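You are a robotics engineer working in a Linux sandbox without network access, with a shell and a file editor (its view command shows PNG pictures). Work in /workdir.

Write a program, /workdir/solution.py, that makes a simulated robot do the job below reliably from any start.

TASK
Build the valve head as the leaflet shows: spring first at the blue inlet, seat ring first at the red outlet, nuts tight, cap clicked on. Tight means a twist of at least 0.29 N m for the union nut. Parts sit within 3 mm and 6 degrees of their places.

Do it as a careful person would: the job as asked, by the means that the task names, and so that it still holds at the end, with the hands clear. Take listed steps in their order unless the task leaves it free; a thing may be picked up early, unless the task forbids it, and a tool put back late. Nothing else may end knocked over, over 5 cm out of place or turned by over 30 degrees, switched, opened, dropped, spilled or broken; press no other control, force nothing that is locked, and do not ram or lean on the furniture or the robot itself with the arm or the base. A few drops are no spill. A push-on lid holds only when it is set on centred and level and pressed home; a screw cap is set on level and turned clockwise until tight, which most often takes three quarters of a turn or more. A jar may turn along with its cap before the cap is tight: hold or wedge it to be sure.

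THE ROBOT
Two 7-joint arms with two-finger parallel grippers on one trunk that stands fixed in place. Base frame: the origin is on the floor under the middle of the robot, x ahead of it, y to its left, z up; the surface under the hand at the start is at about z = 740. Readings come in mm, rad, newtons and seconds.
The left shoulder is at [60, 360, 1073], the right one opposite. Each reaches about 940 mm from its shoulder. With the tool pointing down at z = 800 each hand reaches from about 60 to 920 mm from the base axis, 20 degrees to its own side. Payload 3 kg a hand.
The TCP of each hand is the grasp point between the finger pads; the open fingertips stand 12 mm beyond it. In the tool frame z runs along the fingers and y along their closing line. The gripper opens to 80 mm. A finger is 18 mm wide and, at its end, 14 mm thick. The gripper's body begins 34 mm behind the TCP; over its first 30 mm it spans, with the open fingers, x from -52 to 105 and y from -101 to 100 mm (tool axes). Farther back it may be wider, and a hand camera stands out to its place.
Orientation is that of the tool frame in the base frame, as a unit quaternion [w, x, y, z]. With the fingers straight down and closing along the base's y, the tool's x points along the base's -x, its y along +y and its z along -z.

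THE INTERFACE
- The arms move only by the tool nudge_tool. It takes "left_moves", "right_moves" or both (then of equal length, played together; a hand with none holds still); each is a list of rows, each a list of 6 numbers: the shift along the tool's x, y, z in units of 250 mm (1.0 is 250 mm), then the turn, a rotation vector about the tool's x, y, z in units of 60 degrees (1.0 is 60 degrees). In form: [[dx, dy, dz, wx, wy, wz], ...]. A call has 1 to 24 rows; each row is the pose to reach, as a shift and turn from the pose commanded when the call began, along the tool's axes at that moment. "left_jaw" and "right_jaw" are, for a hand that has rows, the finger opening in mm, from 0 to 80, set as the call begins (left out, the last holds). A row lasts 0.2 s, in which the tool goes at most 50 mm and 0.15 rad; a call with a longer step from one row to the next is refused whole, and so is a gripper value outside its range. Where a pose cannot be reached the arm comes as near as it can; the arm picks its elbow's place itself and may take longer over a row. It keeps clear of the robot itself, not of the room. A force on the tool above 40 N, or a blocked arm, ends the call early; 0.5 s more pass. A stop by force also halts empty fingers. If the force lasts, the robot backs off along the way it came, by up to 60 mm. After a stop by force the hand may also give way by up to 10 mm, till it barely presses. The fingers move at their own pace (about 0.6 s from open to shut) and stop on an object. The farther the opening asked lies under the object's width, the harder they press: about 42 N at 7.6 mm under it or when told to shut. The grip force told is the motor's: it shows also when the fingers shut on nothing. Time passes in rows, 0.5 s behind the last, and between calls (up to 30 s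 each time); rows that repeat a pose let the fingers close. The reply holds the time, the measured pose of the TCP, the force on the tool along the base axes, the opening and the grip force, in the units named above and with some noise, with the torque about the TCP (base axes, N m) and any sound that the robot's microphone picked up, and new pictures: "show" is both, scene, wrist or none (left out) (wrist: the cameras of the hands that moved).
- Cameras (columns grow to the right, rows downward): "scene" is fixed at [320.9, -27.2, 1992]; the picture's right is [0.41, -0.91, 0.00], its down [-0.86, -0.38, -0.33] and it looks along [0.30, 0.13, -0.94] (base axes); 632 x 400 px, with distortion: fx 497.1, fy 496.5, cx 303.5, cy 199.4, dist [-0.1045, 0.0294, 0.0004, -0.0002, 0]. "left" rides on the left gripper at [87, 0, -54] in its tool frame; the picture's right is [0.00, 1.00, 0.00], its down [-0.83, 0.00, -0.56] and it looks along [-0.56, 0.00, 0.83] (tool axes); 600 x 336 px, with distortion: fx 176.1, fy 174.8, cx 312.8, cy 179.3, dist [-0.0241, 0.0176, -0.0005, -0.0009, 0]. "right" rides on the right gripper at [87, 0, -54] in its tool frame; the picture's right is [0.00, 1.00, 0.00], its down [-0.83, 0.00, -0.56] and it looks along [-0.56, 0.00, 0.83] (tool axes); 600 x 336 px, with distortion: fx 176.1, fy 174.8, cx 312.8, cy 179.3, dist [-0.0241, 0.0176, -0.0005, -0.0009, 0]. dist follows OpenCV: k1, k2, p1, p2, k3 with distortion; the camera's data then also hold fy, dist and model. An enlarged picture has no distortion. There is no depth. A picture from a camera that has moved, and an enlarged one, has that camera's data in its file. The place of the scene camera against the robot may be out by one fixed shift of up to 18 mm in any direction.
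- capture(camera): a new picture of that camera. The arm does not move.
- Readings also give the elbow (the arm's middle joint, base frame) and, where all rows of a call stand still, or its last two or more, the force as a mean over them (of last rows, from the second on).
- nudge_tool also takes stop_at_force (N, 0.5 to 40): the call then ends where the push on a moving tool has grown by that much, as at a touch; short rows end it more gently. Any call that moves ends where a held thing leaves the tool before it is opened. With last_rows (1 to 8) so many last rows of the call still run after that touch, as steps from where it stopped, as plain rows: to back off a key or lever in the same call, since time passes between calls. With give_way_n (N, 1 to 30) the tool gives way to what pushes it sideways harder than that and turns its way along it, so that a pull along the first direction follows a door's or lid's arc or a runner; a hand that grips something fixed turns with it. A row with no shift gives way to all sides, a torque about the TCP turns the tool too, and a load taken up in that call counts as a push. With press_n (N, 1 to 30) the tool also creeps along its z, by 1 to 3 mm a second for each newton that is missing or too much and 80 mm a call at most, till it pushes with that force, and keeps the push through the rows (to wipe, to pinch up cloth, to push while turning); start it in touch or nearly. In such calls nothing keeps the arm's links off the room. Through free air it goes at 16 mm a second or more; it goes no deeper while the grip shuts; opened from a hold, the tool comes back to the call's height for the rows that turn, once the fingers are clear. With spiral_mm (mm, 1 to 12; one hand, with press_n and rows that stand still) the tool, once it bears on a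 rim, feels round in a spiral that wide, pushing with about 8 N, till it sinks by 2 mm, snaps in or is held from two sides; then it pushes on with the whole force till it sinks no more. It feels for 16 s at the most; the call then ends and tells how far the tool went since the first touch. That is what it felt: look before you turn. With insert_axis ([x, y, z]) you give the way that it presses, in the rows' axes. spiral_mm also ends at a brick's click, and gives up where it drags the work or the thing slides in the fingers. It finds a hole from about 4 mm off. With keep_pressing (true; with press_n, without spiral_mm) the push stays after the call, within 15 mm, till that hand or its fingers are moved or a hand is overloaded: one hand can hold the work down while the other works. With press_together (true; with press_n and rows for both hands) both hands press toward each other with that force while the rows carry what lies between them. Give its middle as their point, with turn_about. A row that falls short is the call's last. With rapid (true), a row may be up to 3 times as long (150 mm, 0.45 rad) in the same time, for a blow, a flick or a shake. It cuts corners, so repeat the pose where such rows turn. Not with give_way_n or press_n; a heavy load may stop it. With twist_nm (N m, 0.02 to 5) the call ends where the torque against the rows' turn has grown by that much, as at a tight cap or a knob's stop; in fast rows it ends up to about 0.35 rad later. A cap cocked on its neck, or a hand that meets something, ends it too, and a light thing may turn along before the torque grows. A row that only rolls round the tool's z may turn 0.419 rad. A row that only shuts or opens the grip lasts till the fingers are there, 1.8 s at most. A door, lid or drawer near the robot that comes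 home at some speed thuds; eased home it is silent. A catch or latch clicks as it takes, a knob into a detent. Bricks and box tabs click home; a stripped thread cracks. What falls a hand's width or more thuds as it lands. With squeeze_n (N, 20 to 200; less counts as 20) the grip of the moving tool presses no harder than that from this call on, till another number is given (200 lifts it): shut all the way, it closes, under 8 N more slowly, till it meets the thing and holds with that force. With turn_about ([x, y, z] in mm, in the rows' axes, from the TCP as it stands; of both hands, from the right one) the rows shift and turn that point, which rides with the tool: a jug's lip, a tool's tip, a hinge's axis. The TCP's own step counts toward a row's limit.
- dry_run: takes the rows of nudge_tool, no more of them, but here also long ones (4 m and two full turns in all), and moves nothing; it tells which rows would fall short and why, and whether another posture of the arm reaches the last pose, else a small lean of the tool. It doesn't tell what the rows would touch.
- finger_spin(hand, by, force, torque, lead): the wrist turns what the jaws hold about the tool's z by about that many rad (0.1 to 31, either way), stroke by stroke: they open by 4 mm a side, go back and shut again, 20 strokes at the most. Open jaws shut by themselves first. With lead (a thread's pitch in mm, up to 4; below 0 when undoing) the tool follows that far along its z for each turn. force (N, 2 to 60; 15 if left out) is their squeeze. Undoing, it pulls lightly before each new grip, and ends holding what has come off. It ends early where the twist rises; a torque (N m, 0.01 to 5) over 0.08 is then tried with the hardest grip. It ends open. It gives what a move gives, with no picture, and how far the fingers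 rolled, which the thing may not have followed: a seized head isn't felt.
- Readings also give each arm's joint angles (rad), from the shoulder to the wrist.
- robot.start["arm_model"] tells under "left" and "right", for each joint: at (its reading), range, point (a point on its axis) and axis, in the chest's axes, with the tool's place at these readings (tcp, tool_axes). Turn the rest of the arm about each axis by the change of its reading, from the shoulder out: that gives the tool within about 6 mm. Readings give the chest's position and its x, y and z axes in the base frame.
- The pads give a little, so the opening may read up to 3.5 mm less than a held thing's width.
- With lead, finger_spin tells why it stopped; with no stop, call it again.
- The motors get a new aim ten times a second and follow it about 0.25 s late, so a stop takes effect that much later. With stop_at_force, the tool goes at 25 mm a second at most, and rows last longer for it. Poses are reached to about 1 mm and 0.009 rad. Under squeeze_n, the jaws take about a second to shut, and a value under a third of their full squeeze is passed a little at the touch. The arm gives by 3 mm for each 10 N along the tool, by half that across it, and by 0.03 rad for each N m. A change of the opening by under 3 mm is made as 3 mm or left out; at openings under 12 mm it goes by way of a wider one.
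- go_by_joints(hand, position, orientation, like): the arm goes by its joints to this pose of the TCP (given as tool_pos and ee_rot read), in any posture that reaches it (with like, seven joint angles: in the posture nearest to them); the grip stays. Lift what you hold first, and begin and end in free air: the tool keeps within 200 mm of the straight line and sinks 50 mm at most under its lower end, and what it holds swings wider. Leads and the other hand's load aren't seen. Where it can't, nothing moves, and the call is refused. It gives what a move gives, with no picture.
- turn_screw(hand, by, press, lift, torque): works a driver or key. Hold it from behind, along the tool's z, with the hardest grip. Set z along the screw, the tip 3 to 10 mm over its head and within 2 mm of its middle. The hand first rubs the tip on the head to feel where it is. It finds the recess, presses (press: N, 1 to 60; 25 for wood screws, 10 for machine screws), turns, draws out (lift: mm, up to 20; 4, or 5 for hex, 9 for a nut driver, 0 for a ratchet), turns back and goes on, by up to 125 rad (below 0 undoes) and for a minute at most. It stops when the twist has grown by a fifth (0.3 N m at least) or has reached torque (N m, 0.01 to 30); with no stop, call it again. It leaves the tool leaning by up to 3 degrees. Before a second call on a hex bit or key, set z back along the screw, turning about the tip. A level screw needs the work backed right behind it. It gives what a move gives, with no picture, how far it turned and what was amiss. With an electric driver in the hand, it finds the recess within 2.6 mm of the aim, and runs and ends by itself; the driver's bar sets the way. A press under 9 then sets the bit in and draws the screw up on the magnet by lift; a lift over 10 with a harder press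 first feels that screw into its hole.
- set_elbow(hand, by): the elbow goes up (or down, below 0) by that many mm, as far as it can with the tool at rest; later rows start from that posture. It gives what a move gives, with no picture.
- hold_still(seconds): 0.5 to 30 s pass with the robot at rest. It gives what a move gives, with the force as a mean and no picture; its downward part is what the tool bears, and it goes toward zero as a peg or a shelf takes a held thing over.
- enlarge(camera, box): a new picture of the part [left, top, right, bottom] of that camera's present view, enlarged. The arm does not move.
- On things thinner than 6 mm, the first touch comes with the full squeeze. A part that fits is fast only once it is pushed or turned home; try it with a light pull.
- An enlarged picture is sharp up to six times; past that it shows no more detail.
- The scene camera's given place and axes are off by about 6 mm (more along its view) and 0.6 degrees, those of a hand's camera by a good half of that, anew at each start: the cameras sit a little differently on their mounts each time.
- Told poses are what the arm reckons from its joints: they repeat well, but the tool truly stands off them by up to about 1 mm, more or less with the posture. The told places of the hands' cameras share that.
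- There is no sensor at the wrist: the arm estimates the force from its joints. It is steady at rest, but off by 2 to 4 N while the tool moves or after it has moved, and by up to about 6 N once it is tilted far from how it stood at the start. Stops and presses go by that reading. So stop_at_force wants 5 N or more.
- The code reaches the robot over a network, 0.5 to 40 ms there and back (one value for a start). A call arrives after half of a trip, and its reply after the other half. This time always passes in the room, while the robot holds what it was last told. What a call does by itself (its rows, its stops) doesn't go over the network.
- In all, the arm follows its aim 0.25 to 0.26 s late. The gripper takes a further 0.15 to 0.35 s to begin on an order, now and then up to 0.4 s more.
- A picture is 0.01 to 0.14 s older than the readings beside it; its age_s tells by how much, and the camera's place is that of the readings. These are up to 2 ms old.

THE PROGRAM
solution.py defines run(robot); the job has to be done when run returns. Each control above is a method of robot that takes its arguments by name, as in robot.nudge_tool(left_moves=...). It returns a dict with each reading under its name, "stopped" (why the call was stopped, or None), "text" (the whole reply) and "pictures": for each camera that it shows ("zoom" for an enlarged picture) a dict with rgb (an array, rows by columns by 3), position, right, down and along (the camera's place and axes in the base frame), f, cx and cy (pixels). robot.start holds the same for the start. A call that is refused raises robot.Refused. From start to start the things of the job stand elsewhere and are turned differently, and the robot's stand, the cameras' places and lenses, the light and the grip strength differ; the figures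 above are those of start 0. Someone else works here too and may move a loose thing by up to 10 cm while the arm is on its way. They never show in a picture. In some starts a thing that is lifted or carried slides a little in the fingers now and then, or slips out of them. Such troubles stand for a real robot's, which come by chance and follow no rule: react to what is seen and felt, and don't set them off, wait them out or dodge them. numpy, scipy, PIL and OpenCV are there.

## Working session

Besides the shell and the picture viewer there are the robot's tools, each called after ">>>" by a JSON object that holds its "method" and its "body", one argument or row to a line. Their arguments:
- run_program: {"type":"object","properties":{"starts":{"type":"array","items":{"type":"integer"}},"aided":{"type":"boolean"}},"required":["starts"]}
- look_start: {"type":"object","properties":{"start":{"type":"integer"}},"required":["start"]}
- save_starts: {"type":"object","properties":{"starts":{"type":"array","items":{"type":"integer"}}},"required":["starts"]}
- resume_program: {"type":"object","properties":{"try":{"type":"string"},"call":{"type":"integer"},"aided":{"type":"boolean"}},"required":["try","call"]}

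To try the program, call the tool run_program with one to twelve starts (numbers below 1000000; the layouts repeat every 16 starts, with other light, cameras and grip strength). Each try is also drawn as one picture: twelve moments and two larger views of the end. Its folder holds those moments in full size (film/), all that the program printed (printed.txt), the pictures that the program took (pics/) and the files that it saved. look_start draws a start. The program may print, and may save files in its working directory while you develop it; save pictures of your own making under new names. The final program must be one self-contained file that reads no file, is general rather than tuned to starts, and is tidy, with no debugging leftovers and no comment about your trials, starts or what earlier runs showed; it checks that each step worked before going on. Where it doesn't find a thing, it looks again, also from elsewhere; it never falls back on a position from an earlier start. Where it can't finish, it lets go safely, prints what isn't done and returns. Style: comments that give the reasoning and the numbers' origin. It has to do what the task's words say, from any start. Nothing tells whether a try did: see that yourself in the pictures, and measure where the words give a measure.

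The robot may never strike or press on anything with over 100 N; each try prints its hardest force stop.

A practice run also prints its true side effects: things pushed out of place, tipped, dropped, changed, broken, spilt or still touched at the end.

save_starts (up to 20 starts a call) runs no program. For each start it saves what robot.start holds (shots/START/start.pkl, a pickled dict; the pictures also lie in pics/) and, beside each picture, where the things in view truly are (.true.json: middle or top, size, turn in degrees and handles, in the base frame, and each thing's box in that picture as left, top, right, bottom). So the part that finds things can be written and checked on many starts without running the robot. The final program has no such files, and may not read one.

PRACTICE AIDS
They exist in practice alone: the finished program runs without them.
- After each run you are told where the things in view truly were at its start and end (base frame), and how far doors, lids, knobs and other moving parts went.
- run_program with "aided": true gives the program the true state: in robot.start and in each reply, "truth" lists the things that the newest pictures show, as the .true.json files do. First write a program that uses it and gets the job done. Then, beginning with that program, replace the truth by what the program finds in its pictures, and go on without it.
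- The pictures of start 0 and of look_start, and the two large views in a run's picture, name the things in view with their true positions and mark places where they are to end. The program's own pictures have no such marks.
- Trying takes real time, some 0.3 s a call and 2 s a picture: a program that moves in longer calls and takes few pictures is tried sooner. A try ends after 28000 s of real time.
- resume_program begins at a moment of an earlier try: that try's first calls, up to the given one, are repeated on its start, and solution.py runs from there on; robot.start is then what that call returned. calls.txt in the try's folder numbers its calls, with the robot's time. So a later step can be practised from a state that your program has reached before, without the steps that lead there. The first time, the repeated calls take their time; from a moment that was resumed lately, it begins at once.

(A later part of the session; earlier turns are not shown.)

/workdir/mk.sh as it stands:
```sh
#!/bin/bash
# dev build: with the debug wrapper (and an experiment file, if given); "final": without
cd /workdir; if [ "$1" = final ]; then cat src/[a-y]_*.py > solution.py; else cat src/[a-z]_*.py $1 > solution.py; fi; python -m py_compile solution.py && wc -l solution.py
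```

>>> {"method": "run_program", "body": {
  "starts": [1600,1601,1602,1603,1604,1605,1606]
}}

```text
start 1600: the program ran to its end; ended at 1973 s after 1352 calls; force stops 0; side effects: none; picture: runs/055_start1600/film.png
truly, at the start (base frame, mm): valve head body middle [628.0, -9.0, 773.0], turned 76.0 degrees; valve spring middle [554.0, 159.0, 750.0], turned 79.0 degrees; valve ball middle [714.0, 74.0, 751.0], turned -15.0 degrees; seat ring middle [615.0, 116.0, 746.0], turned -62.0 degrees; red gasket middle [837.0, 112.0, 756.0], turned -90.0 degrees; seat ring middle [616.0, 208.0, 746.0], turned 94.0 degrees; valve ball middle [680.0, 160.0, 751.0], turned 5.0 degrees; valve spring middle [739.0, 308.0, 750.0], turned -90.0 degrees; red gasket middle [832.0, 15.0, 755.0], turned -99.0 degrees; barbed hose tail middle [759.0, 148.0, 762.0], turned -56.0 degrees; filling nozzle middle [820.0, 202.0, 767.0], turned 100.0 degrees; union nut middle [561.0, 318.0, 749.0], turned 1.0 degrees; union nut middle [838.0, 288.0, 749.0], turned 31.0 degrees; nozzle cap middle [786.0, 433.0, 750.0], turned -148.0 degrees; coil nut middle [667.0, -207.0, 746.0], turned -90.0 degrees; coil nut middle [742.0, -207.0, 746.0], turned -90.0 degrees
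truly, at the end (base frame, mm): valve head body middle [628.0, -9.0, 773.0], turned 76.0 degrees; valve spring middle [624.0, -54.0, 764.0], turned 3.0 degrees; valve ball middle [624.0, -54.0, 780.0], turned 169.0 degrees; seat ring middle [623.0, -55.0, 793.0], turned -63.0 degrees; red gasket middle [623.0, -55.0, 802.0], turned 153.0 degrees; seat ring middle [646.0, 35.0, 760.0], turned -123.0 degrees; valve ball middle [646.0, 35.0, 773.0], turned -29.0 degrees; valve spring middle [646.0, 35.0, 789.0], turned -95.0 degrees; barbed hose tail middle [625.0, -55.0, 827.0], turned -60.0 degrees; filling nozzle middle [647.0, 35.0, 831.0], turned 98.0 degrees; union nut middle [646.0, 34.0, 807.0], turned 44.0 degrees; union nut middle [624.0, -55.0, 807.0], turned 125.0 degrees; nozzle cap middle [647.0, 35.0, 854.0], turned 8.0 degrees; coil nut middle [667.0, -207.0, 746.0], turned -90.0 degrees
Trying again: the seat ring is not where and as it was thought to be.
Trying again: the seat ring slipped out of the fingers.
Trying again: the fingers did not close on the gasket as they should.
Trying again: the fingers met something above the gasket.
Trying again: the gasket slipped out of the fingers.
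Trying again: the gasket slipped out of the fingers.
Trying again: there was no room to take the gasket.
Trying again: the fingers met something above the gasket.
Trying again: the fingers met something above the gasket.
Trying again: there was no room to take the gasket.
Trying again: the fingers met something above the gasket.
Trying again: there was no room to take the gasket.
Trying again: the fingers met something above the gasket.
Trying again: the union nut has slid in the fingers.
The valve head is built.

start 1601: the program ran to its end; ended at 1123 s after 782 calls; force stops 0; side effects: none; picture: runs/055_start1601/film.png
truly, at the start (base frame, mm): valve head body middle [496.0, 26.0, 773.0], turned -61.0 degrees; valve spring middle [642.0, 173.0, 750.0], turned 107.0 degrees; valve ball middle [657.0, 90.0, 751.0], turned -81.0 degrees; seat ring middle [618.0, 229.0, 746.0], turned -106.0 degrees; red gasket middle [734.0, 125.0, 756.0], turned -83.0 degrees; seat ring middle [563.0, 338.0, 746.0], turned -16.0 degrees; valve ball middle [596.0, 62.0, 751.0], turned -143.0 degrees; valve spring middle [481.0, 298.0, 750.0], turned -110.0 degrees; red gasket middle [733.0, -6.0, 752.0], turned -72.0 degrees; barbed hose tail middle [717.0, 194.0, 762.0], turned 69.0 degrees; filling nozzle middle [693.0, 258.0, 767.0], turned -171.0 degrees; union nut middle [501.0, 415.0, 749.0], turned -171.0 degrees; union nut middle [666.0, 441.0, 749.0], turned 3.0 degrees; nozzle cap middle [624.0, 352.0, 750.0], turned -9.0 degrees; coil nut middle [567.0, -207.0, 746.0], turned -90.0 degrees; coil nut middle [642.0, -207.0, 746.0], turned -90.0 degrees
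truly, at the end (base frame, mm): valve head body middle [496.0, 26.0, 773.0], turned -62.0 degrees; valve spring middle [468.0, 63.0, 764.0], turned 78.0 degrees; valve ball middle [512.0, -18.0, 773.0], turned -96.0 degrees; seat ring middle [512.0, -18.0, 760.0], turned -137.0 degrees; seat ring middle [467.0, 63.0, 793.0], turned -125.0 degrees; valve ball middle [468.0, 63.0, 781.0], turned -81.0 degrees; valve spring middle [511.0, -17.0, 789.0], turned -109.0 degrees; red gasket middle [468.0, 64.0, 802.0], turned 15.0 degrees; barbed hose tail middle [468.0, 63.0, 827.0], turned 66.0 degrees; filling nozzle middle [511.0, -17.0, 831.0], turned 140.0 degrees; union nut middle [511.0, -18.0, 807.0], turned -135.0 degrees; union nut middle [468.0, 63.0, 807.0], turned -84.0 degrees; nozzle cap middle [511.0, -17.0, 854.0], turned -10.0 degrees; coil nut middle [567.0, -207.0, 746.0], turned -90.0 degrees; blue valve middle [692.0, -367.0, 773.0], turned -90.0 degrees; yellow valve middle [692.0, -287.0, 773.0], turned -90.0 degrees
Trying again: the seat ring is not where and as it was thought to be.
Trying again: the nozzle slipped out of the fingers.
The valve head is built.

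start 1602: the program ran to its end; ended at 1421 s after 994 calls; force stops 0; side effects: none; picture: runs/055_start1602/film.png
truly, at the start (base frame, mm): valve head body middle [574.0, 56.0, 773.0], turned -116.0 degrees; valve spring middle [434.0, 72.0, 750.0], turned 17.0 degrees; valve ball middle [601.0, 333.0, 751.0], turned 6.0 degrees; seat ring middle [611.0, 210.0, 746.0], turned -80.0 degrees; red gasket middle [735.0, 116.0, 756.0], turned -76.0 degrees; seat ring middle [670.0, 285.0, 746.0], turned -76.0 degrees; valve ball middle [766.0, 287.0, 751.0], turned -7.0 degrees; valve spring middle [508.0, 204.0, 750.0], turned -90.0 degrees; red gasket middle [736.0, 23.0, 756.0], turned -98.0 degrees; barbed hose tail middle [707.0, 208.0, 762.0], turned -104.0 degrees; filling nozzle middle [803.0, 399.0, 767.0], turned -13.0 degrees; union nut middle [450.0, 289.0, 749.0], turned 91.0 degrees; union nut middle [548.0, 428.0, 749.0], turned -156.0 degrees; nozzle cap middle [725.0, 355.0, 750.0], turned -86.0 degrees; coil nut middle [567.0, -207.0, 746.0], turned -90.0 degrees; coil nut middle [642.0, -207.0, 746.0], turned -90.0 degrees
truly, at the end (base frame, mm): valve head body middle [575.0, 56.0, 773.0], turned -116.0 degrees; valve spring middle [549.0, 17.0, 789.0], turned -21.0 degrees; valve ball middle [589.0, 99.0, 781.0], turned 0.0 degrees; seat ring middle [588.0, 100.0, 793.0], turned -69.0 degrees; red gasket middle [548.0, 17.0, 802.0], turned -103.0 degrees; seat ring middle [548.0, 17.0, 760.0], turned 168.0 degrees; valve ball middle [548.0, 17.0, 773.0], turned -93.0 degrees; valve spring middle [589.0, 99.0, 764.0], turned 166.0 degrees; red gasket middle [588.0, 100.0, 802.0], turned -125.0 degrees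; barbed hose tail middle [589.0, 100.0, 827.0], turned 150.0 degrees; filling nozzle middle [549.0, 18.0, 831.0], turned -41.0 degrees; union nut middle [588.0, 100.0, 807.0], turned 145.0 degrees; union nut middle [548.0, 17.0, 807.0], turned 97.0 degrees; nozzle cap middle [549.0, 18.0, 853.0], turned -173.0 degrees; coil nut middle [567.0, -207.0, 746.0], turned -90.0 degrees; blue valve middle [692.0, -367.0, 773.0], turned -90.0 degrees
Trying again: the spring has slid in the fingers.
Trying again: the seat ring slipped out of the fingers.
Trying again: the hose tail is not where and as it was thought to be.
Trying again: the union nut slipped out of the fingers.
Trying again: the union nut slipped out of the fingers.
Trying again: the union nut slipped out of the fingers.
Trying again: the cap is not where and as it was thought to be.
The valve head is built.

start 1603: the program ran to its end; ended at 1275 s after 865 calls; force stops 0; side effects: none; picture: runs/055_start1603/film.png
truly, at the start (base frame, mm): valve head body middle [638.0, 78.0, 773.0], turned 84.0 degrees; valve spring middle [728.0, 258.0, 750.0], turned -128.0 degrees; valve ball middle [671.0, 252.0, 751.0], turned -76.0 degrees; seat ring middle [712.0, 189.0, 746.0], turned -3.0 degrees; red gasket middle [788.0, 174.0, 756.0], turned -89.0 degrees; seat ring middle [652.0, 316.0, 746.0], turned 164.0 degrees; valve ball middle [683.0, -28.0, 751.0], turned -92.0 degrees; valve spring middle [575.0, 325.0, 750.0], turned 53.0 degrees; red gasket middle [784.0, 98.0, 756.0], turned -85.0 degrees; barbed hose tail middle [838.0, 271.0, 762.0], turned 82.0 degrees; filling nozzle middle [798.0, 363.0, 767.0], turned 157.0 degrees; union nut middle [502.0, 359.0,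 749.0], turned 161.0 degrees; union nut middle [669.0, 459.0, 749.0], turned -18.0 degrees; nozzle cap middle [775.0, 427.0, 750.0], turned -80.0 degrees; coil nut middle [617.0, -157.0, 746.0], turned -90.0 degrees
truly, at the end (base frame, mm): valve head body middle [638.0, 78.0, 773.0], turned 83.0 degrees; valve spring middle [650.0, 122.0, 789.0], turned -96.0 degrees; valve ball middle [650.0, 123.0, 773.0], turned -82.0 degrees; seat ring middle [650.0, 123.0, 760.0], turned -12.0 degrees; red gasket middle [650.0, 123.0, 802.0], turned -43.0 degrees; seat ring middle [639.0, 32.0, 793.0], turned 158.0 degrees; valve spring middle [640.0, 31.0, 764.0], turned -54.0 degrees; barbed hose tail middle [640.0, 31.0, 827.0], turned 5.0 degrees; filling nozzle middle [650.0, 123.0, 831.0], turned 106.0 degrees; union nut middle [650.0, 123.0, 807.0], turned -160.0 degrees; union nut middle [640.0, 31.0, 807.0], turned 133.0 degrees; nozzle cap middle [650.0, 123.0, 854.0], turned 17.0 degrees; coil nut middle [617.0, -157.0, 746.0], turned -90.0 degrees; blue valve middle [742.0, -317.0, 773.0], turned -90.0 degrees
Trying again: the spring is not where and as it was thought to be.
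Trying again: the union nut has slid in the fingers.
Trying again: the union nut slipped out of the fingers.
Trying again: the union nut is not in the blue port.
Trying again: the union nut is not where and as it was thought to be.
Trying again: the cap has slid in the fingers.
The valve head is built.

start 1604: the program ran to its end; ended at 1043 s after 715 calls; force stops 0; side effects: none; picture: runs/055_start1604/film.png
truly, at the start (base frame, mm): valve head body middle [487.0, 2.0, 773.0], turned -52.0 degrees; valve spring middle [586.0, 154.0, 750.0], turned -104.0 degrees; valve ball middle [690.0, 179.0, 751.0], turned -96.0 degrees; seat ring middle [639.0, 59.0, 746.0], turned 155.0 degrees; red gasket middle [737.0, 112.0, 756.0], turned -90.0 degrees; seat ring middle [658.0, 205.0, 746.0], turned -130.0 degrees; valve ball middle [616.0, -37.0, 751.0], turned -165.0 degrees; valve spring middle [511.0, 298.0, 750.0], turned -88.0 degrees; red gasket middle [742.0, -14.0, 752.0], turned -88.0 degrees; barbed hose tail middle [805.0, 69.0, 762.0], turned 51.0 degrees; filling nozzle middle [729.0, 341.0, 767.0], turned -129.0 degrees; union nut middle [584.0, 431.0, 749.0], turned 99.0 degrees; union nut middle [583.0, 347.0, 749.0], turned -160.0 degrees; nozzle cap middle [654.0, 262.0, 750.0], turned -61.0 degrees; coil nut middle [567.0, -207.0, 746.0], turned -90.0 degrees; coil nut middle [642.0, -207.0, 746.0], turned -90.0 degrees
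truly, at the end (base frame, mm): valve head body middle [487.0, 2.0, 773.0], turned -52.0 degrees; valve spring middle [453.0, 33.0, 764.0], turned -115.0 degrees; valve ball middle [510.0, -39.0, 773.0], turned -125.0 degrees; seat ring middle [510.0, -39.0, 760.0], turned 151.0 degrees; red gasket middle [510.0, -39.0, 802.0], turned -63.0 degrees; seat ring middle [453.0, 33.0, 793.0], turned -123.0 degrees; valve ball middle [453.0, 33.0, 780.0], turned 176.0 degrees; valve spring middle [509.0, -39.0, 789.0], turned -88.0 degrees; red gasket middle [453.0, 33.0, 802.0], turned -88.0 degrees; barbed hose tail middle [453.0, 34.0, 827.0], turned -3.0 degrees; filling nozzle middle [510.0, -39.0, 831.0], turned -130.0 degrees; union nut middle [453.0, 34.0, 807.0], turned 33.0 degrees; union nut middle [510.0, -39.0, 807.0], turned -112.0 degrees; nozzle cap middle [510.0, -39.0, 853.0], turned -63.0 degrees; coil nut middle [567.0, -207.0, 746.0], turned -90.0 degrees; blue valve middle [692.0, -367.0, 773.0], turned -90.0 degrees
Trying again: there was no room to take the gasket.
The valve head is built.

start 1605: the program ran to its end; ended at 1202 s after 796 calls; force stops 0; side effects: none; picture: runs/055_start1605/film.png
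truly, at the start (base frame, mm): valve head body middle [555.0, -24.0, 773.0], turned 3.0 degrees; valve spring middle [601.0, 164.0, 750.0], turned -54.0 degrees; valve ball middle [446.0, 29.0, 751.0], turned 71.0 degrees; seat ring middle [512.0, 86.0, 746.0], turned -95.0 degrees; red gasket middle [737.0, 112.0, 756.0], turned -90.0 degrees; seat ring middle [634.0, 284.0, 746.0], turned -102.0 degrees; valve ball middle [802.0, 96.0, 751.0], turned 47.0 degrees; valve spring middle [571.0, 297.0, 750.0], turned 77.0 degrees; red gasket middle [723.0, 52.0, 755.0], turned -91.0 degrees; barbed hose tail middle [756.0, 225.0, 762.0], turned 159.0 degrees; filling nozzle middle [744.0, 306.0, 767.0], turned -110.0 degrees; union nut middle [557.0, 414.0, 749.0], turned -90.0 degrees; union nut middle [672.0, 420.0, 749.0], turned -90.0 degrees; nozzle cap middle [725.0, 436.0, 750.0], turned -95.0 degrees; coil nut middle [567.0, -207.0, 746.0], turned -90.0 degrees; coil nut middle [642.0, -207.0, 746.0], turned -90.0 degrees
truly, at the end (base frame, mm): valve head body middle [556.0, -24.0, 773.0], turned 3.0 degrees; valve spring middle [510.0, -33.0, 764.0], turned -23.0 degrees; valve ball middle [510.0, -33.0, 781.0], turned 159.0 degrees; seat ring middle [602.0, -29.0, 760.0], turned 139.0 degrees; seat ring middle [510.0, -33.0, 793.0], turned 50.0 degrees; valve spring middle [603.0, -29.0, 789.0], turned -81.0 degrees; red gasket middle [510.0, -34.0, 802.0], turned 1.0 degrees; barbed hose tail middle [510.0, -34.0, 827.0], turned -69.0 degrees; filling nozzle middle [603.0, -29.0, 831.0], turned 92.0 degrees; union nut middle [602.0, -29.0, 807.0], turned -91.0 degrees; union nut middle [510.0, -33.0, 807.0], turned -112.0 degrees; nozzle cap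 middle [603.0, -29.0, 854.0], turned -145.0 degrees; coil nut middle [567.0, -207.0, 746.0], turned -90.0 degrees; blue valve middle [692.0, -367.0, 773.0], turned -90.0 degrees; yellow valve middle [692.0, -287.0, 773.0], turned -90.0 degrees; coil nut middle [642.0, -207.0, 746.0], turned -90.0 degrees
Trying again: the cap has slid in the fingers.
Trying again: the cap slipped out of the fingers.
The valve head is built.

start 1606: the program ran to its end; ended at 1119 s after 788 calls; force stops 0; side effects: none; picture: runs/055_start1606/film.png
truly, at the start (base frame, mm): valve head body middle [446.0, 81.0, 773.0], turned 104.0 degrees; valve spring middle [517.0, 215.0, 750.0], turned -160.0 degrees; valve ball middle [629.0, 18.0, 751.0], turned -168.0 degrees; seat ring middle [691.0, 200.0, 746.0], turned -59.0 degrees; red gasket middle [748.0, 120.0, 756.0], turned -94.0 degrees; seat ring middle [751.0, 193.0, 746.0], turned -122.0 degrees; valve ball middle [635.0, -63.0, 751.0], turned 29.0 degrees; valve spring middle [522.0, 284.0, 750.0], turned -21.0 degrees; red gasket middle [734.0, 49.0, 756.0], turned -93.0 degrees; barbed hose tail middle [760.0, 292.0, 762.0], turned 54.0 degrees; filling nozzle middle [801.0, 49.0, 767.0], turned 104.0 degrees; union nut middle [416.0, 377.0, 749.0], turned -19.0 degrees; union nut middle [637.0, 448.0, 749.0], turned -82.0 degrees; nozzle cap middle [837.0, 435.0, 750.0], turned -155.0 degrees; coil nut middle [567.0, -207.0, 746.0], turned -90.0 degrees; coil nut middle [642.0, -207.0, 746.0], turned -90.0 degrees
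truly, at the end (base frame, mm): valve head body middle [447.0, 80.0, 773.0], turned 103.0 degrees; valve spring middle [464.0, 37.0, 764.0], turned -158.0 degrees; valve ball middle [464.0, 37.0, 781.0], turned -32.0 degrees; seat ring middle [443.0, 127.0, 760.0], turned -81.0 degrees; seat ring middle [464.0, 37.0, 793.0], turned -159.0 degrees; valve ball middle [443.0, 127.0, 773.0], turned 21.0 degrees; valve spring middle [443.0, 127.0, 789.0], turned -29.0 degrees; red gasket middle [464.0, 38.0, 802.0], turned -131.0 degrees; barbed hose tail middle [465.0, 38.0, 827.0], turned 36.0 degrees; filling nozzle middle [444.0, 127.0, 831.0], turned 45.0 degrees; union nut middle [443.0, 127.0, 807.0], turned 21.0 degrees; union nut middle [464.0, 37.0, 807.0], turned 176.0 degrees; nozzle cap middle [444.0, 127.0, 854.0], turned 59.0 degrees; coil nut middle [567.0, -207.0, 746.0], turned -90.0 degrees; blue valve middle [692.0, -367.0, 773.0], turned -90.0 degrees; yellow valve middle [692.0, -287.0, 773.0], turned -90.0 degrees
Trying again: the cap did not go into the red port.
Trying again: the cap did not go into the red port.
Trying again: the cap did not go into the red port.
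Trying again: the cap did not go into the red port.
The valve head is built.
```

```bash
cd /workdir; cp solution.py final_v1.py; ./mk.sh; ls runs/055_start1606 runs/055_start1606/film; ls runs/055_start1606/pics | wc -l
```

```text
1979 solution.py
runs/055_start1606:
calls.txt
film
film.png
pics
printed.txt
solution.py

runs/055_start1606/film:
00_0s.png
01_37s.png
02_86s.png
03_133s.png
04_190s.png
05_264s.png
06_407s.png
07_562s.png
08_696s.png
09_814s.png
10_1005s.png
11_1119s.png
278
```

View /workdir/runs/055_start1606/film.png

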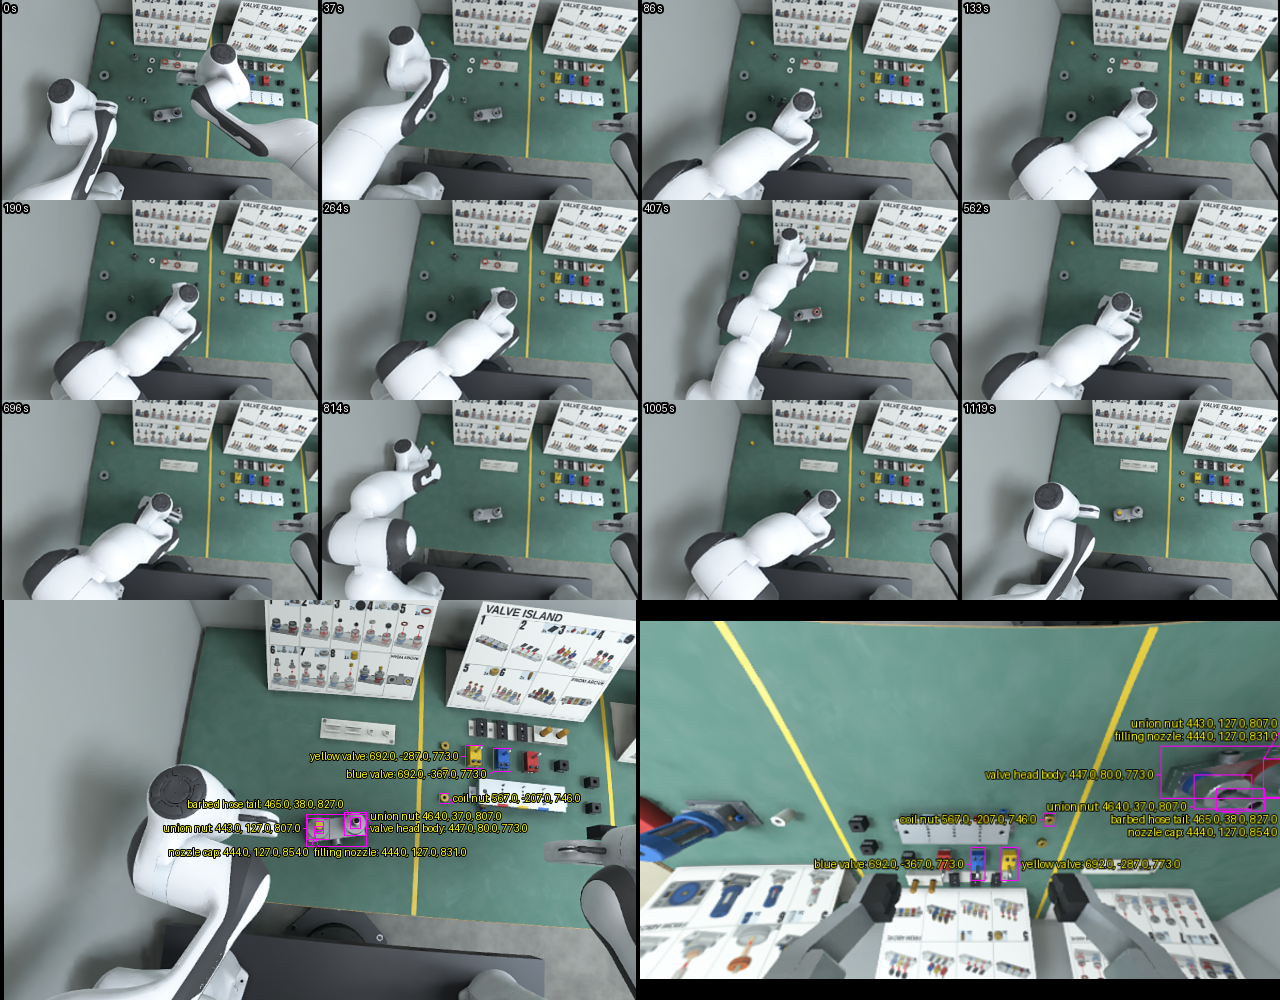

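>>> {"method": "run_program", "body": {
  "starts": [1600,1606,1603,1607,1608,1609,1610],
  "aided": true
}}

```text
start 1600: the program ran to its end; ended at 1366 s after 1005 calls; force stops 0; side effects: none; picture: runs/056_start1600/film.png
truly, at the start (base frame, mm): valve head body middle [628.0, -9.0, 773.0], turned 76.0 degrees; valve spring middle [554.0, 159.0, 750.0], turned 79.0 degrees; valve ball middle [714.0, 74.0, 751.0], turned -15.0 degrees; seat ring middle [615.0, 116.0, 746.0], turned -62.0 degrees; red gasket middle [837.0, 112.0, 756.0], turned -90.0 degrees; seat ring middle [616.0, 208.0, 746.0], turned 94.0 degrees; valve ball middle [680.0, 160.0, 751.0], turned 5.0 degrees; valve spring middle [739.0, 308.0, 750.0], turned -90.0 degrees; red gasket middle [832.0, 15.0, 755.0], turned -99.0 degrees; barbed hose tail middle [759.0, 148.0, 762.0], turned -56.0 degrees; filling nozzle middle [820.0, 202.0, 767.0], turned 100.0 degrees; union nut middle [561.0, 318.0, 749.0], turned 1.0 degrees; union nut middle [838.0, 288.0, 749.0], turned 31.0 degrees; nozzle cap middle [786.0, 433.0, 750.0], turned -148.0 degrees; coil nut middle [667.0, -207.0, 746.0], turned -90.0 degrees; coil nut middle [742.0, -207.0, 746.0], turned -90.0 degrees
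truly, at the end (base frame, mm): valve head body middle [628.0, -9.0, 773.0], turned 76.0 degrees; valve spring middle [623.0, -55.0, 764.0], turned 1.0 degrees; valve ball middle [623.0, -55.0, 781.0], turned -112.0 degrees; seat ring middle [646.0, 34.0, 760.0], turned -168.0 degrees; red gasket middle [646.0, 34.0, 802.0], turned 165.0 degrees; seat ring middle [623.0, -56.0, 793.0], turned 70.0 degrees; valve ball middle [646.0, 34.0, 773.0], turned 38.0 degrees; valve spring middle [645.0, 34.0, 789.0], turned -94.0 degrees; barbed hose tail middle [624.0, -55.0, 827.0], turned -61.0 degrees; filling nozzle middle [646.0, 34.0, 831.0], turned 97.0 degrees; union nut middle [646.0, 34.0, 807.0], turned 43.0 degrees; union nut middle [623.0, -55.0, 807.0], turned 123.0 degrees; nozzle cap middle [646.0, 34.0, 854.0], turned 142.0 degrees; coil nut middle [667.0, -207.0, 746.0], turned -90.0 degrees
Trying again: the seat ring is not where and as it was thought to be.
Trying again: the seat ring slipped out of the fingers.
Trying again: the fingers did not close on the gasket as they should.
Trying again: the gasket slipped out of the fingers.
Trying again: the cap has slid in the fingers.
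The valve head is built.
FINAL [('d body', 773, 0), ('spring', 764, 0), ('e ball', 781, 19), ('t ring', 760, 0), ('gasket', 802, 0), ('t ring', 793, 3), ('e ball', 773, 28), ('spring', 789, 2), ('gasket', 802, 0), ('e tail', 827, 0), ('nozzle', 831, 0), ('on nut', 807, 0), ('on nut', 807, 0), ('le cap', 854, 0)]

start 1606: the program ran to its end; ended at 1138 s after 842 calls; force stops 0; side effects: none; picture: runs/056_start1606/film.png
truly, at the start (base frame, mm): valve head body middle [446.0, 81.0, 773.0], turned 104.0 degrees; valve spring middle [517.0, 215.0, 750.0], turned -160.0 degrees; valve ball middle [629.0, 18.0, 751.0], turned -168.0 degrees; seat ring middle [691.0, 200.0, 746.0], turned -59.0 degrees; red gasket middle [748.0, 120.0, 756.0], turned -94.0 degrees; seat ring middle [751.0, 193.0, 746.0], turned -122.0 degrees; valve ball middle [635.0, -63.0, 751.0], turned 29.0 degrees; valve spring middle [522.0, 284.0, 750.0], turned -21.0 degrees; red gasket middle [734.0, 49.0, 756.0], turned -93.0 degrees; barbed hose tail middle [760.0, 292.0, 762.0], turned 54.0 degrees; filling nozzle middle [801.0, 49.0, 767.0], turned 104.0 degrees; union nut middle [416.0, 377.0, 749.0], turned -19.0 degrees; union nut middle [637.0, 448.0, 749.0], turned -82.0 degrees; nozzle cap middle [837.0, 435.0, 750.0], turned -155.0 degrees; coil nut middle [567.0, -207.0, 746.0], turned -90.0 degrees; coil nut middle [642.0, -207.0, 746.0], turned -90.0 degrees
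truly, at the end (base frame, mm): valve head body middle [447.0, 81.0, 773.0], turned 103.0 degrees; valve spring middle [465.0, 37.0, 764.0], turned -164.0 degrees; valve ball middle [465.0, 37.0, 780.0], turned 173.0 degrees; seat ring middle [443.0, 127.0, 760.0], turned -79.0 degrees; seat ring middle [464.0, 37.0, 793.0], turned -155.0 degrees; valve ball middle [443.0, 127.0, 773.0], turned 23.0 degrees; valve spring middle [444.0, 127.0, 789.0], turned -30.0 degrees; red gasket middle [465.0, 37.0, 802.0], turned -139.0 degrees; barbed hose tail middle [465.0, 37.0, 827.0], turned 27.0 degrees; filling nozzle middle [444.0, 126.0, 831.0], turned 45.0 degrees; union nut middle [443.0, 127.0, 807.0], turned 19.0 degrees; union nut middle [464.0, 37.0, 807.0], turned 178.0 degrees; nozzle cap middle [444.0, 126.0, 854.0], turned 150.0 degrees; coil nut middle [567.0, -207.0, 746.0], turned -90.0 degrees; blue valve middle [692.0, -367.0, 773.0], turned -90.0 degrees; yellow valve middle [692.0, -287.0, 773.0], turned -90.0 degrees
Trying again: the fingers did not close on the cap as they should.
Trying again: the cap is not where and as it was thought to be.
The valve head is built.
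FINAL [('d body', 773, 0), ('spring', 764, 0), ('e ball', 780, 49), ('t ring', 760, 0), ('gasket', 802, 0), ('t ring', 793, 4), ('e ball', 773, 15), ('spring', 789, 3), ('gasket', 802, 0), ('e tail', 827, 0), ('nozzle', 831, 0), ('on nut', 807, 0), ('on nut', 807, 0), ('le cap', 854, 0)]

start 1603: the program ran to its end; ended at 1178 s after 879 calls; force stops 0; side effects: none; picture: runs/056_start1603/film.png
truly, at the start (base frame, mm): valve head body middle [638.0, 78.0, 773.0], turned 84.0 degrees; valve spring middle [728.0, 258.0, 750.0], turned -128.0 degrees; valve ball middle [671.0, 252.0, 751.0], turned -76.0 degrees; seat ring middle [712.0, 189.0, 746.0], turned -3.0 degrees; red gasket middle [788.0, 174.0, 756.0], turned -89.0 degrees; seat ring middle [652.0, 316.0, 746.0], turned 164.0 degrees; valve ball middle [683.0, -28.0, 751.0], turned -92.0 degrees; valve spring middle [575.0, 325.0, 750.0], turned 53.0 degrees; red gasket middle [784.0, 98.0, 756.0], turned -85.0 degrees; barbed hose tail middle [838.0, 271.0, 762.0], turned 82.0 degrees; filling nozzle middle [798.0, 363.0, 767.0], turned 157.0 degrees; union nut middle [502.0, 359.0, 749.0], turned 161.0 degrees; union nut middle [669.0, 459.0, 749.0], turned -18.0 degrees; nozzle cap middle [775.0, 427.0, 750.0], turned -80.0 degrees; coil nut middle [617.0, -157.0, 746.0], turned -90.0 degrees
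truly, at the end (base frame, mm): valve head body middle [638.0, 78.0, 773.0], turned 83.0 degrees; valve spring middle [639.0, 31.0, 764.0], turned 158.0 degrees; valve ball middle [650.0, 123.0, 773.0], turned 114.0 degrees; seat ring middle [650.0, 123.0, 760.0], turned -14.0 degrees; red gasket middle [650.0, 124.0, 802.0], turned 145.0 degrees; seat ring middle [639.0, 32.0, 793.0], turned 156.0 degrees; valve spring middle [650.0, 123.0, 789.0], turned 48.0 degrees; barbed hose tail middle [640.0, 32.0, 827.0], turned -5.0 degrees; filling nozzle middle [650.0, 124.0, 831.0], turned 106.0 degrees; union nut middle [640.0, 32.0, 807.0], turned 117.0 degrees; union nut middle [650.0, 123.0, 807.0], turned 52.0 degrees; nozzle cap middle [650.0, 124.0, 853.0], turned -86.0 degrees; coil nut middle [617.0, -157.0, 746.0], turned -90.0 degrees; blue valve middle [742.0, -317.0, 773.0], turned -90.0 degrees
Trying again: the spring has slid in the fingers.
Trying again: the seat ring slipped out of the fingers.
Trying again: the union nut is not where and as it was thought to be.
Trying again: the union nut slipped out of the fingers.
The valve head is built.
FINAL [('d body', 773, 0), ('spring', 764, 0), ('e ball', 773, 134), ('t ring', 760, 0), ('gasket', 802, 0), ('t ring', 793, 3), ('e ball', 781, 39), ('spring', 789, 2), ('gasket', 802, 0), ('e tail', 827, 0), ('nozzle', 831, 0), ('on nut', 807, 0), ('on nut', 807, 0), ('le cap', 853, 0)]

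start 1607: the program ran to its end; ended at 1093 s after 839 calls; force stops 0; side effects: none; picture: runs/056_start1607/film.png
truly, at the start (base frame, mm): valve head body middle [568.0, 156.0, 773.0], turned -15.0 degrees; valve spring middle [588.0, 248.0, 750.0], turned 125.0 degrees; valve ball middle [781.0, -32.0, 751.0], turned -171.0 degrees; seat ring middle [690.0, 270.0, 746.0], turned -111.0 degrees; red gasket middle [736.0, 174.0, 756.0], turned -98.0 degrees; seat ring middle [663.0, 335.0, 746.0], turned -55.0 degrees; valve ball middle [648.0, -88.0, 751.0], turned -115.0 degrees; valve spring middle [576.0, 306.0, 750.0], turned 18.0 degrees; red gasket middle [737.0, 104.0, 756.0], turned -90.0 degrees; barbed hose tail middle [624.0, 47.0, 762.0], turned -99.0 degrees; filling nozzle middle [390.0, 177.0, 767.0], turned 22.0 degrees; union nut middle [415.0, 386.0, 749.0], turned -45.0 degrees; union nut middle [675.0, 442.0, 749.0], turned 37.0 degrees; nozzle cap middle [734.0, 345.0, 750.0], turned 3.0 degrees; coil nut middle [567.0, -157.0, 746.0], turned -90.0 degrees; coil nut middle [642.0, -157.0, 746.0], turned -90.0 degrees
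truly, at the end (base frame, mm): valve head body middle [568.0, 157.0, 773.0], turned -15.0 degrees; valve spring middle [522.0, 162.0, 764.0], turned -169.0 degrees; valve ball middle [522.0, 162.0, 781.0], turned -175.0 degrees; seat ring middle [611.0, 138.0, 760.0], turned -117.0 degrees; red gasket middle [610.0, 139.0, 802.0], turned 6.0 degrees; seat ring middle [522.0, 162.0, 793.0], turned -60.0 degrees; valve ball middle [611.0, 138.0, 773.0], turned -116.0 degrees; valve spring middle [610.0, 138.0, 789.0], turned 12.0 degrees; red gasket middle [522.0, 162.0, 802.0], turned 37.0 degrees; barbed hose tail middle [521.0, 162.0, 827.0], turned -57.0 degrees; filling nozzle middle [610.0, 139.0, 831.0], turned 26.0 degrees; union nut middle [522.0, 162.0, 807.0], turned -4.0 degrees; union nut middle [610.0, 138.0, 807.0], turned 79.0 degrees; nozzle cap middle [610.0, 139.0, 853.0], turned -3.0 degrees; coil nut middle [567.0, -157.0, 746.0], turned -90.0 degrees; blue valve middle [692.0, -317.0, 773.0], turned -90.0 degrees
Trying again: the hose tail is not where and as it was thought to be.
The valve head is built.
FINAL [('d body', 773, 0), ('spring', 764, 0), ('e ball', 781, 1), ('t ring', 760, 0), ('gasket', 802, 0), ('t ring', 793, 3), ('e ball', 773, 32), ('spring', 789, 3), ('gasket', 802, 0), ('e tail', 827, 0), ('nozzle', 831, 0), ('on nut', 807, 0), ('on nut', 807, 0), ('le cap', 853, 0)]

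start 1608: the program ran to its end; ended at 1374 s after 1084 calls; force stops 0; side effects: none; picture: runs/056_start1608/film.png
truly, at the start (base frame, mm): valve head body middle [642.0, -50.0, 773.0], turned -10.0 degrees; valve spring middle [618.0, 184.0, 750.0], turned -61.0 degrees; valve ball middle [707.0, 27.0, 751.0], turned 20.0 degrees; seat ring middle [743.0, 217.0, 746.0], turned -69.0 degrees; red gasket middle [837.0, 112.0, 756.0], turned -90.0 degrees; seat ring middle [840.0, 280.0, 746.0], turned 30.0 degrees; valve ball middle [764.0, -40.0, 751.0], turned 94.0 degrees; valve spring middle [668.0, 303.0, 750.0], turned -59.0 degrees; red gasket middle [826.0, 38.0, 753.0], turned -91.0 degrees; barbed hose tail middle [705.0, 121.0, 762.0], turned -119.0 degrees; filling nozzle middle [597.0, 254.0, 767.0], turned 49.0 degrees; union nut middle [490.0, 301.0, 749.0], turned 57.0 degrees; union nut middle [651.0, 420.0, 749.0], turned -23.0 degrees; nozzle cap middle [842.0, 218.0, 750.0], turned -177.0 degrees; coil nut middle [667.0, -207.0, 746.0], turned -90.0 degrees; coil nut middle [742.0, -207.0, 746.0], turned -90.0 degrees
truly, at the end (base frame, mm): valve head body middle [643.0, -50.0, 773.0], turned -10.0 degrees; valve spring middle [597.0, -49.0, 764.0], turned -36.0 degrees; valve ball middle [687.0, -65.0, 773.0], turned 109.0 degrees; seat ring middle [687.0, -65.0, 760.0], turned -73.0 degrees; red gasket middle [686.0, -65.0, 802.0], turned -21.0 degrees; seat ring middle [596.0, -49.0, 793.0], turned -21.0 degrees; valve ball middle [597.0, -49.0, 781.0], turned 114.0 degrees; valve spring middle [687.0, -65.0, 789.0], turned -62.0 degrees; red gasket middle [596.0, -49.0, 802.0], turned -2.0 degrees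; barbed hose tail middle [596.0, -50.0, 827.0], turned -159.0 degrees; filling nozzle middle [687.0, -65.0, 831.0], turned 57.0 degrees; union nut middle [687.0, -65.0, 807.0], turned 99.0 degrees; union nut middle [596.0, -49.0, 807.0], turned -38.0 degrees; nozzle cap middle [729.0, 51.0, 750.0], turned 7.0 degrees; coil nut middle [667.0, -207.0, 746.0], turned -90.0 degrees
Trying again: there was no room to take the gasket.
Trying again: the cap slipped out of the fingers.
Trying again: the cap did not go into the red port.
Trying again: the cap did not go into the red port.
Trying again: the cap did not go into the red port.
Trying again: the cap did not go into the red port.
Trying again: the cap did not go into the red port.
Trying again: the cap did not go into the red port.
Trying again: the cap did not go into the red port.
Trying again: the cap did not go into the red port.
Trying again: the cap did not go into the red port.
Trying again: the cap did not go into the red port.
Trying again: the cap did not go into the red port.
Trying again: the cap did not go into the red port.
Trying again: the cap did not go into the red port.
Trying again: the cap did not go into the red port.
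Trying again: the cap did not go into the red port.
Trying again: the cap did not go into the red port.
Trying again: the cap did not go into the red port.
Trying again: the cap did not go into the red port.
Trying again: the cap did not go into the red port.
Trying again: the cap did not go into the red port.
Trying again: the cap did not go into the red port.
Trying again: the cap did not go into the red port.
Giving up: the cap could not be fitted to the red port. Not done: cap at the red port

start 1609: the program ran to its end; ended at 1181 s after 893 calls; force stops 0; side effects: none; picture: runs/056_start1609/film.png
truly, at the start (base frame, mm): valve head body middle [527.0, 168.0, 773.0], turned -162.0 degrees; valve spring middle [606.0, 344.0, 750.0], turned 77.0 degrees; valve ball middle [738.0, 341.0, 751.0], turned -45.0 degrees; seat ring middle [648.0, 238.0, 746.0], turned 97.0 degrees; red gasket middle [738.0, 219.0, 756.0], turned -94.0 degrees; seat ring middle [718.0, 288.0, 746.0], turned 66.0 degrees; valve ball middle [504.0, 20.0, 751.0], turned 65.0 degrees; valve spring middle [613.0, 448.0, 750.0], turned -45.0 degrees; red gasket middle [737.0, 119.0, 755.0], turned -88.0 degrees; barbed hose tail middle [649.0, 72.0, 762.0], turned 44.0 degrees; filling nozzle middle [838.0, 512.0, 767.0], turned -117.0 degrees; union nut middle [528.0, 511.0, 749.0], turned -17.0 degrees; union nut middle [737.0, 517.0, 749.0], turned -179.0 degrees; nozzle cap middle [693.0, 418.0, 750.0], turned -72.0 degrees; coil nut middle [642.0, -107.0, 746.0], turned -90.0 degrees; coil nut middle [717.0, -107.0, 746.0], turned -90.0 degrees
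truly, at the end (base frame, mm): valve head body middle [527.0, 168.0, 773.0], turned -162.0 degrees; valve spring middle [570.0, 188.0, 764.0], turned -59.0 degrees; valve ball middle [482.0, 161.0, 773.0], turned -59.0 degrees; seat ring middle [482.0, 161.0, 760.0], turned -105.0 degrees; red gasket middle [570.0, 189.0, 802.0], turned 129.0 degrees; seat ring middle [569.0, 189.0, 793.0], turned -64.0 degrees; valve ball middle [570.0, 188.0, 780.0], turned -159.0 degrees; valve spring middle [482.0, 161.0, 789.0], turned 110.0 degrees; red gasket middle [482.0, 161.0, 802.0], turned 10.0 degrees; barbed hose tail middle [570.0, 188.0, 827.0], turned -69.0 degrees; filling nozzle middle [482.0, 161.0, 831.0], turned 164.0 degrees; union nut middle [481.0, 161.0, 807.0], turned -5.0 degrees; union nut middle [569.0, 189.0, 807.0], turned 14.0 degrees; nozzle cap middle [482.0, 161.0, 853.0], turned 87.0 degrees; blue valve middle [692.0, -267.0, 773.0], turned -90.0 degrees; coil nut middle [567.0, -107.0, 746.0], turned -90.0 degrees
Trying again: the spring has slid in the fingers.
Trying again: the hose tail did not go into the blue port.
Trying again: the fingers did not close on the union nut as they should.
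Trying again: the union nut is not where and as it was thought to be.
Trying again: the cap did not go into the red port.
The valve head is built.
FINAL [('d body', 773, 0), ('spring', 764, 0), ('e ball', 773, 44), ('t ring', 760, 0), ('gasket', 802, 0), ('t ring', 793, 5), ('e ball', 780, 150), ('spring', 789, 2), ('gasket', 802, 0), ('e tail', 827, 0), ('nozzle', 831, 0), ('on nut', 807, 0), ('on nut', 807, 0), ('le cap', 853, 0)]

start 1610: the program ran to its end; ended at 1224 s after 905 calls; force stops 0; side effects: none; picture: runs/056_start1610/film.png
truly, at the start (base frame, mm): valve head body middle [584.0, 37.0, 773.0], turned -146.0 degrees; valve spring middle [614.0, 193.0, 750.0], turned -71.0 degrees; valve ball middle [828.0, -186.0, 751.0], turned 131.0 degrees; seat ring middle [694.0, 154.0, 746.0], turned -66.0 degrees; red gasket middle [784.0, 119.0, 756.0], turned -85.0 degrees; seat ring middle [742.0, 264.0, 746.0], turned -96.0 degrees; valve ball middle [728.0, -74.0, 751.0], turned 0.0 degrees; valve spring middle [578.0, 293.0, 750.0], turned 91.0 degrees; red gasket middle [790.0, 52.0, 756.0], turned -71.0 degrees; barbed hose tail middle [555.0, 198.0, 762.0], turned -143.0 degrees; filling nozzle middle [833.0, 249.0, 767.0], turned 80.0 degrees; union nut middle [594.0, 445.0, 749.0], turned -145.0 degrees; union nut middle [732.0, 407.0, 749.0], turned -78.0 degrees; nozzle cap middle [803.0, 414.0, 750.0], turned 87.0 degrees; coil nut middle [617.0, -207.0, 746.0], turned -90.0 degrees; coil nut middle [692.0, -207.0, 746.0], turned -90.0 degrees
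truly, at the end (base frame, mm): valve head body middle [583.0, 37.0, 773.0], turned -146.0 degrees; valve spring middle [617.0, 69.0, 764.0], turned 170.0 degrees; valve ball middle [541.0, 17.0, 773.0], turned 74.0 degrees; seat ring middle [541.0, 17.0, 760.0], turned -136.0 degrees; red gasket middle [541.0, 17.0, 802.0], turned -82.0 degrees; seat ring middle [617.0, 68.0, 793.0], turned -105.0 degrees; valve ball middle [617.0, 69.0, 780.0], turned 12.0 degrees; valve spring middle [541.0, 17.0, 789.0], turned 83.0 degrees; red gasket middle [617.0, 69.0, 802.0], turned -99.0 degrees; barbed hose tail middle [617.0, 69.0, 827.0], turned -150.0 degrees; filling nozzle middle [541.0, 16.0, 831.0], turned -46.0 degrees; union nut middle [617.0, 68.0, 807.0], turned 14.0 degrees; union nut middle [541.0, 17.0, 807.0], turned -180.0 degrees; nozzle cap middle [541.0, 16.0, 853.0], turned 71.0 degrees; coil nut middle [617.0, -207.0, 746.0], turned -90.0 degrees; blue valve middle [742.0, -367.0, 773.0], turned -90.0 degrees
Trying again: the union nut slipped out of the fingers.
The valve head is built.
FINAL [('d body', 773, 0), ('spring', 764, 0), ('e ball', 773, 5), ('t ring', 760, 0), ('gasket', 802, 0), ('t ring', 793, 5), ('e ball', 780, 122), ('spring', 789, 3), ('gasket', 802, 0), ('e tail', 827, 0), ('nozzle', 831, 0), ('on nut', 807, 0), ('on nut', 807, 0), ('le cap', 853, 0)]
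```

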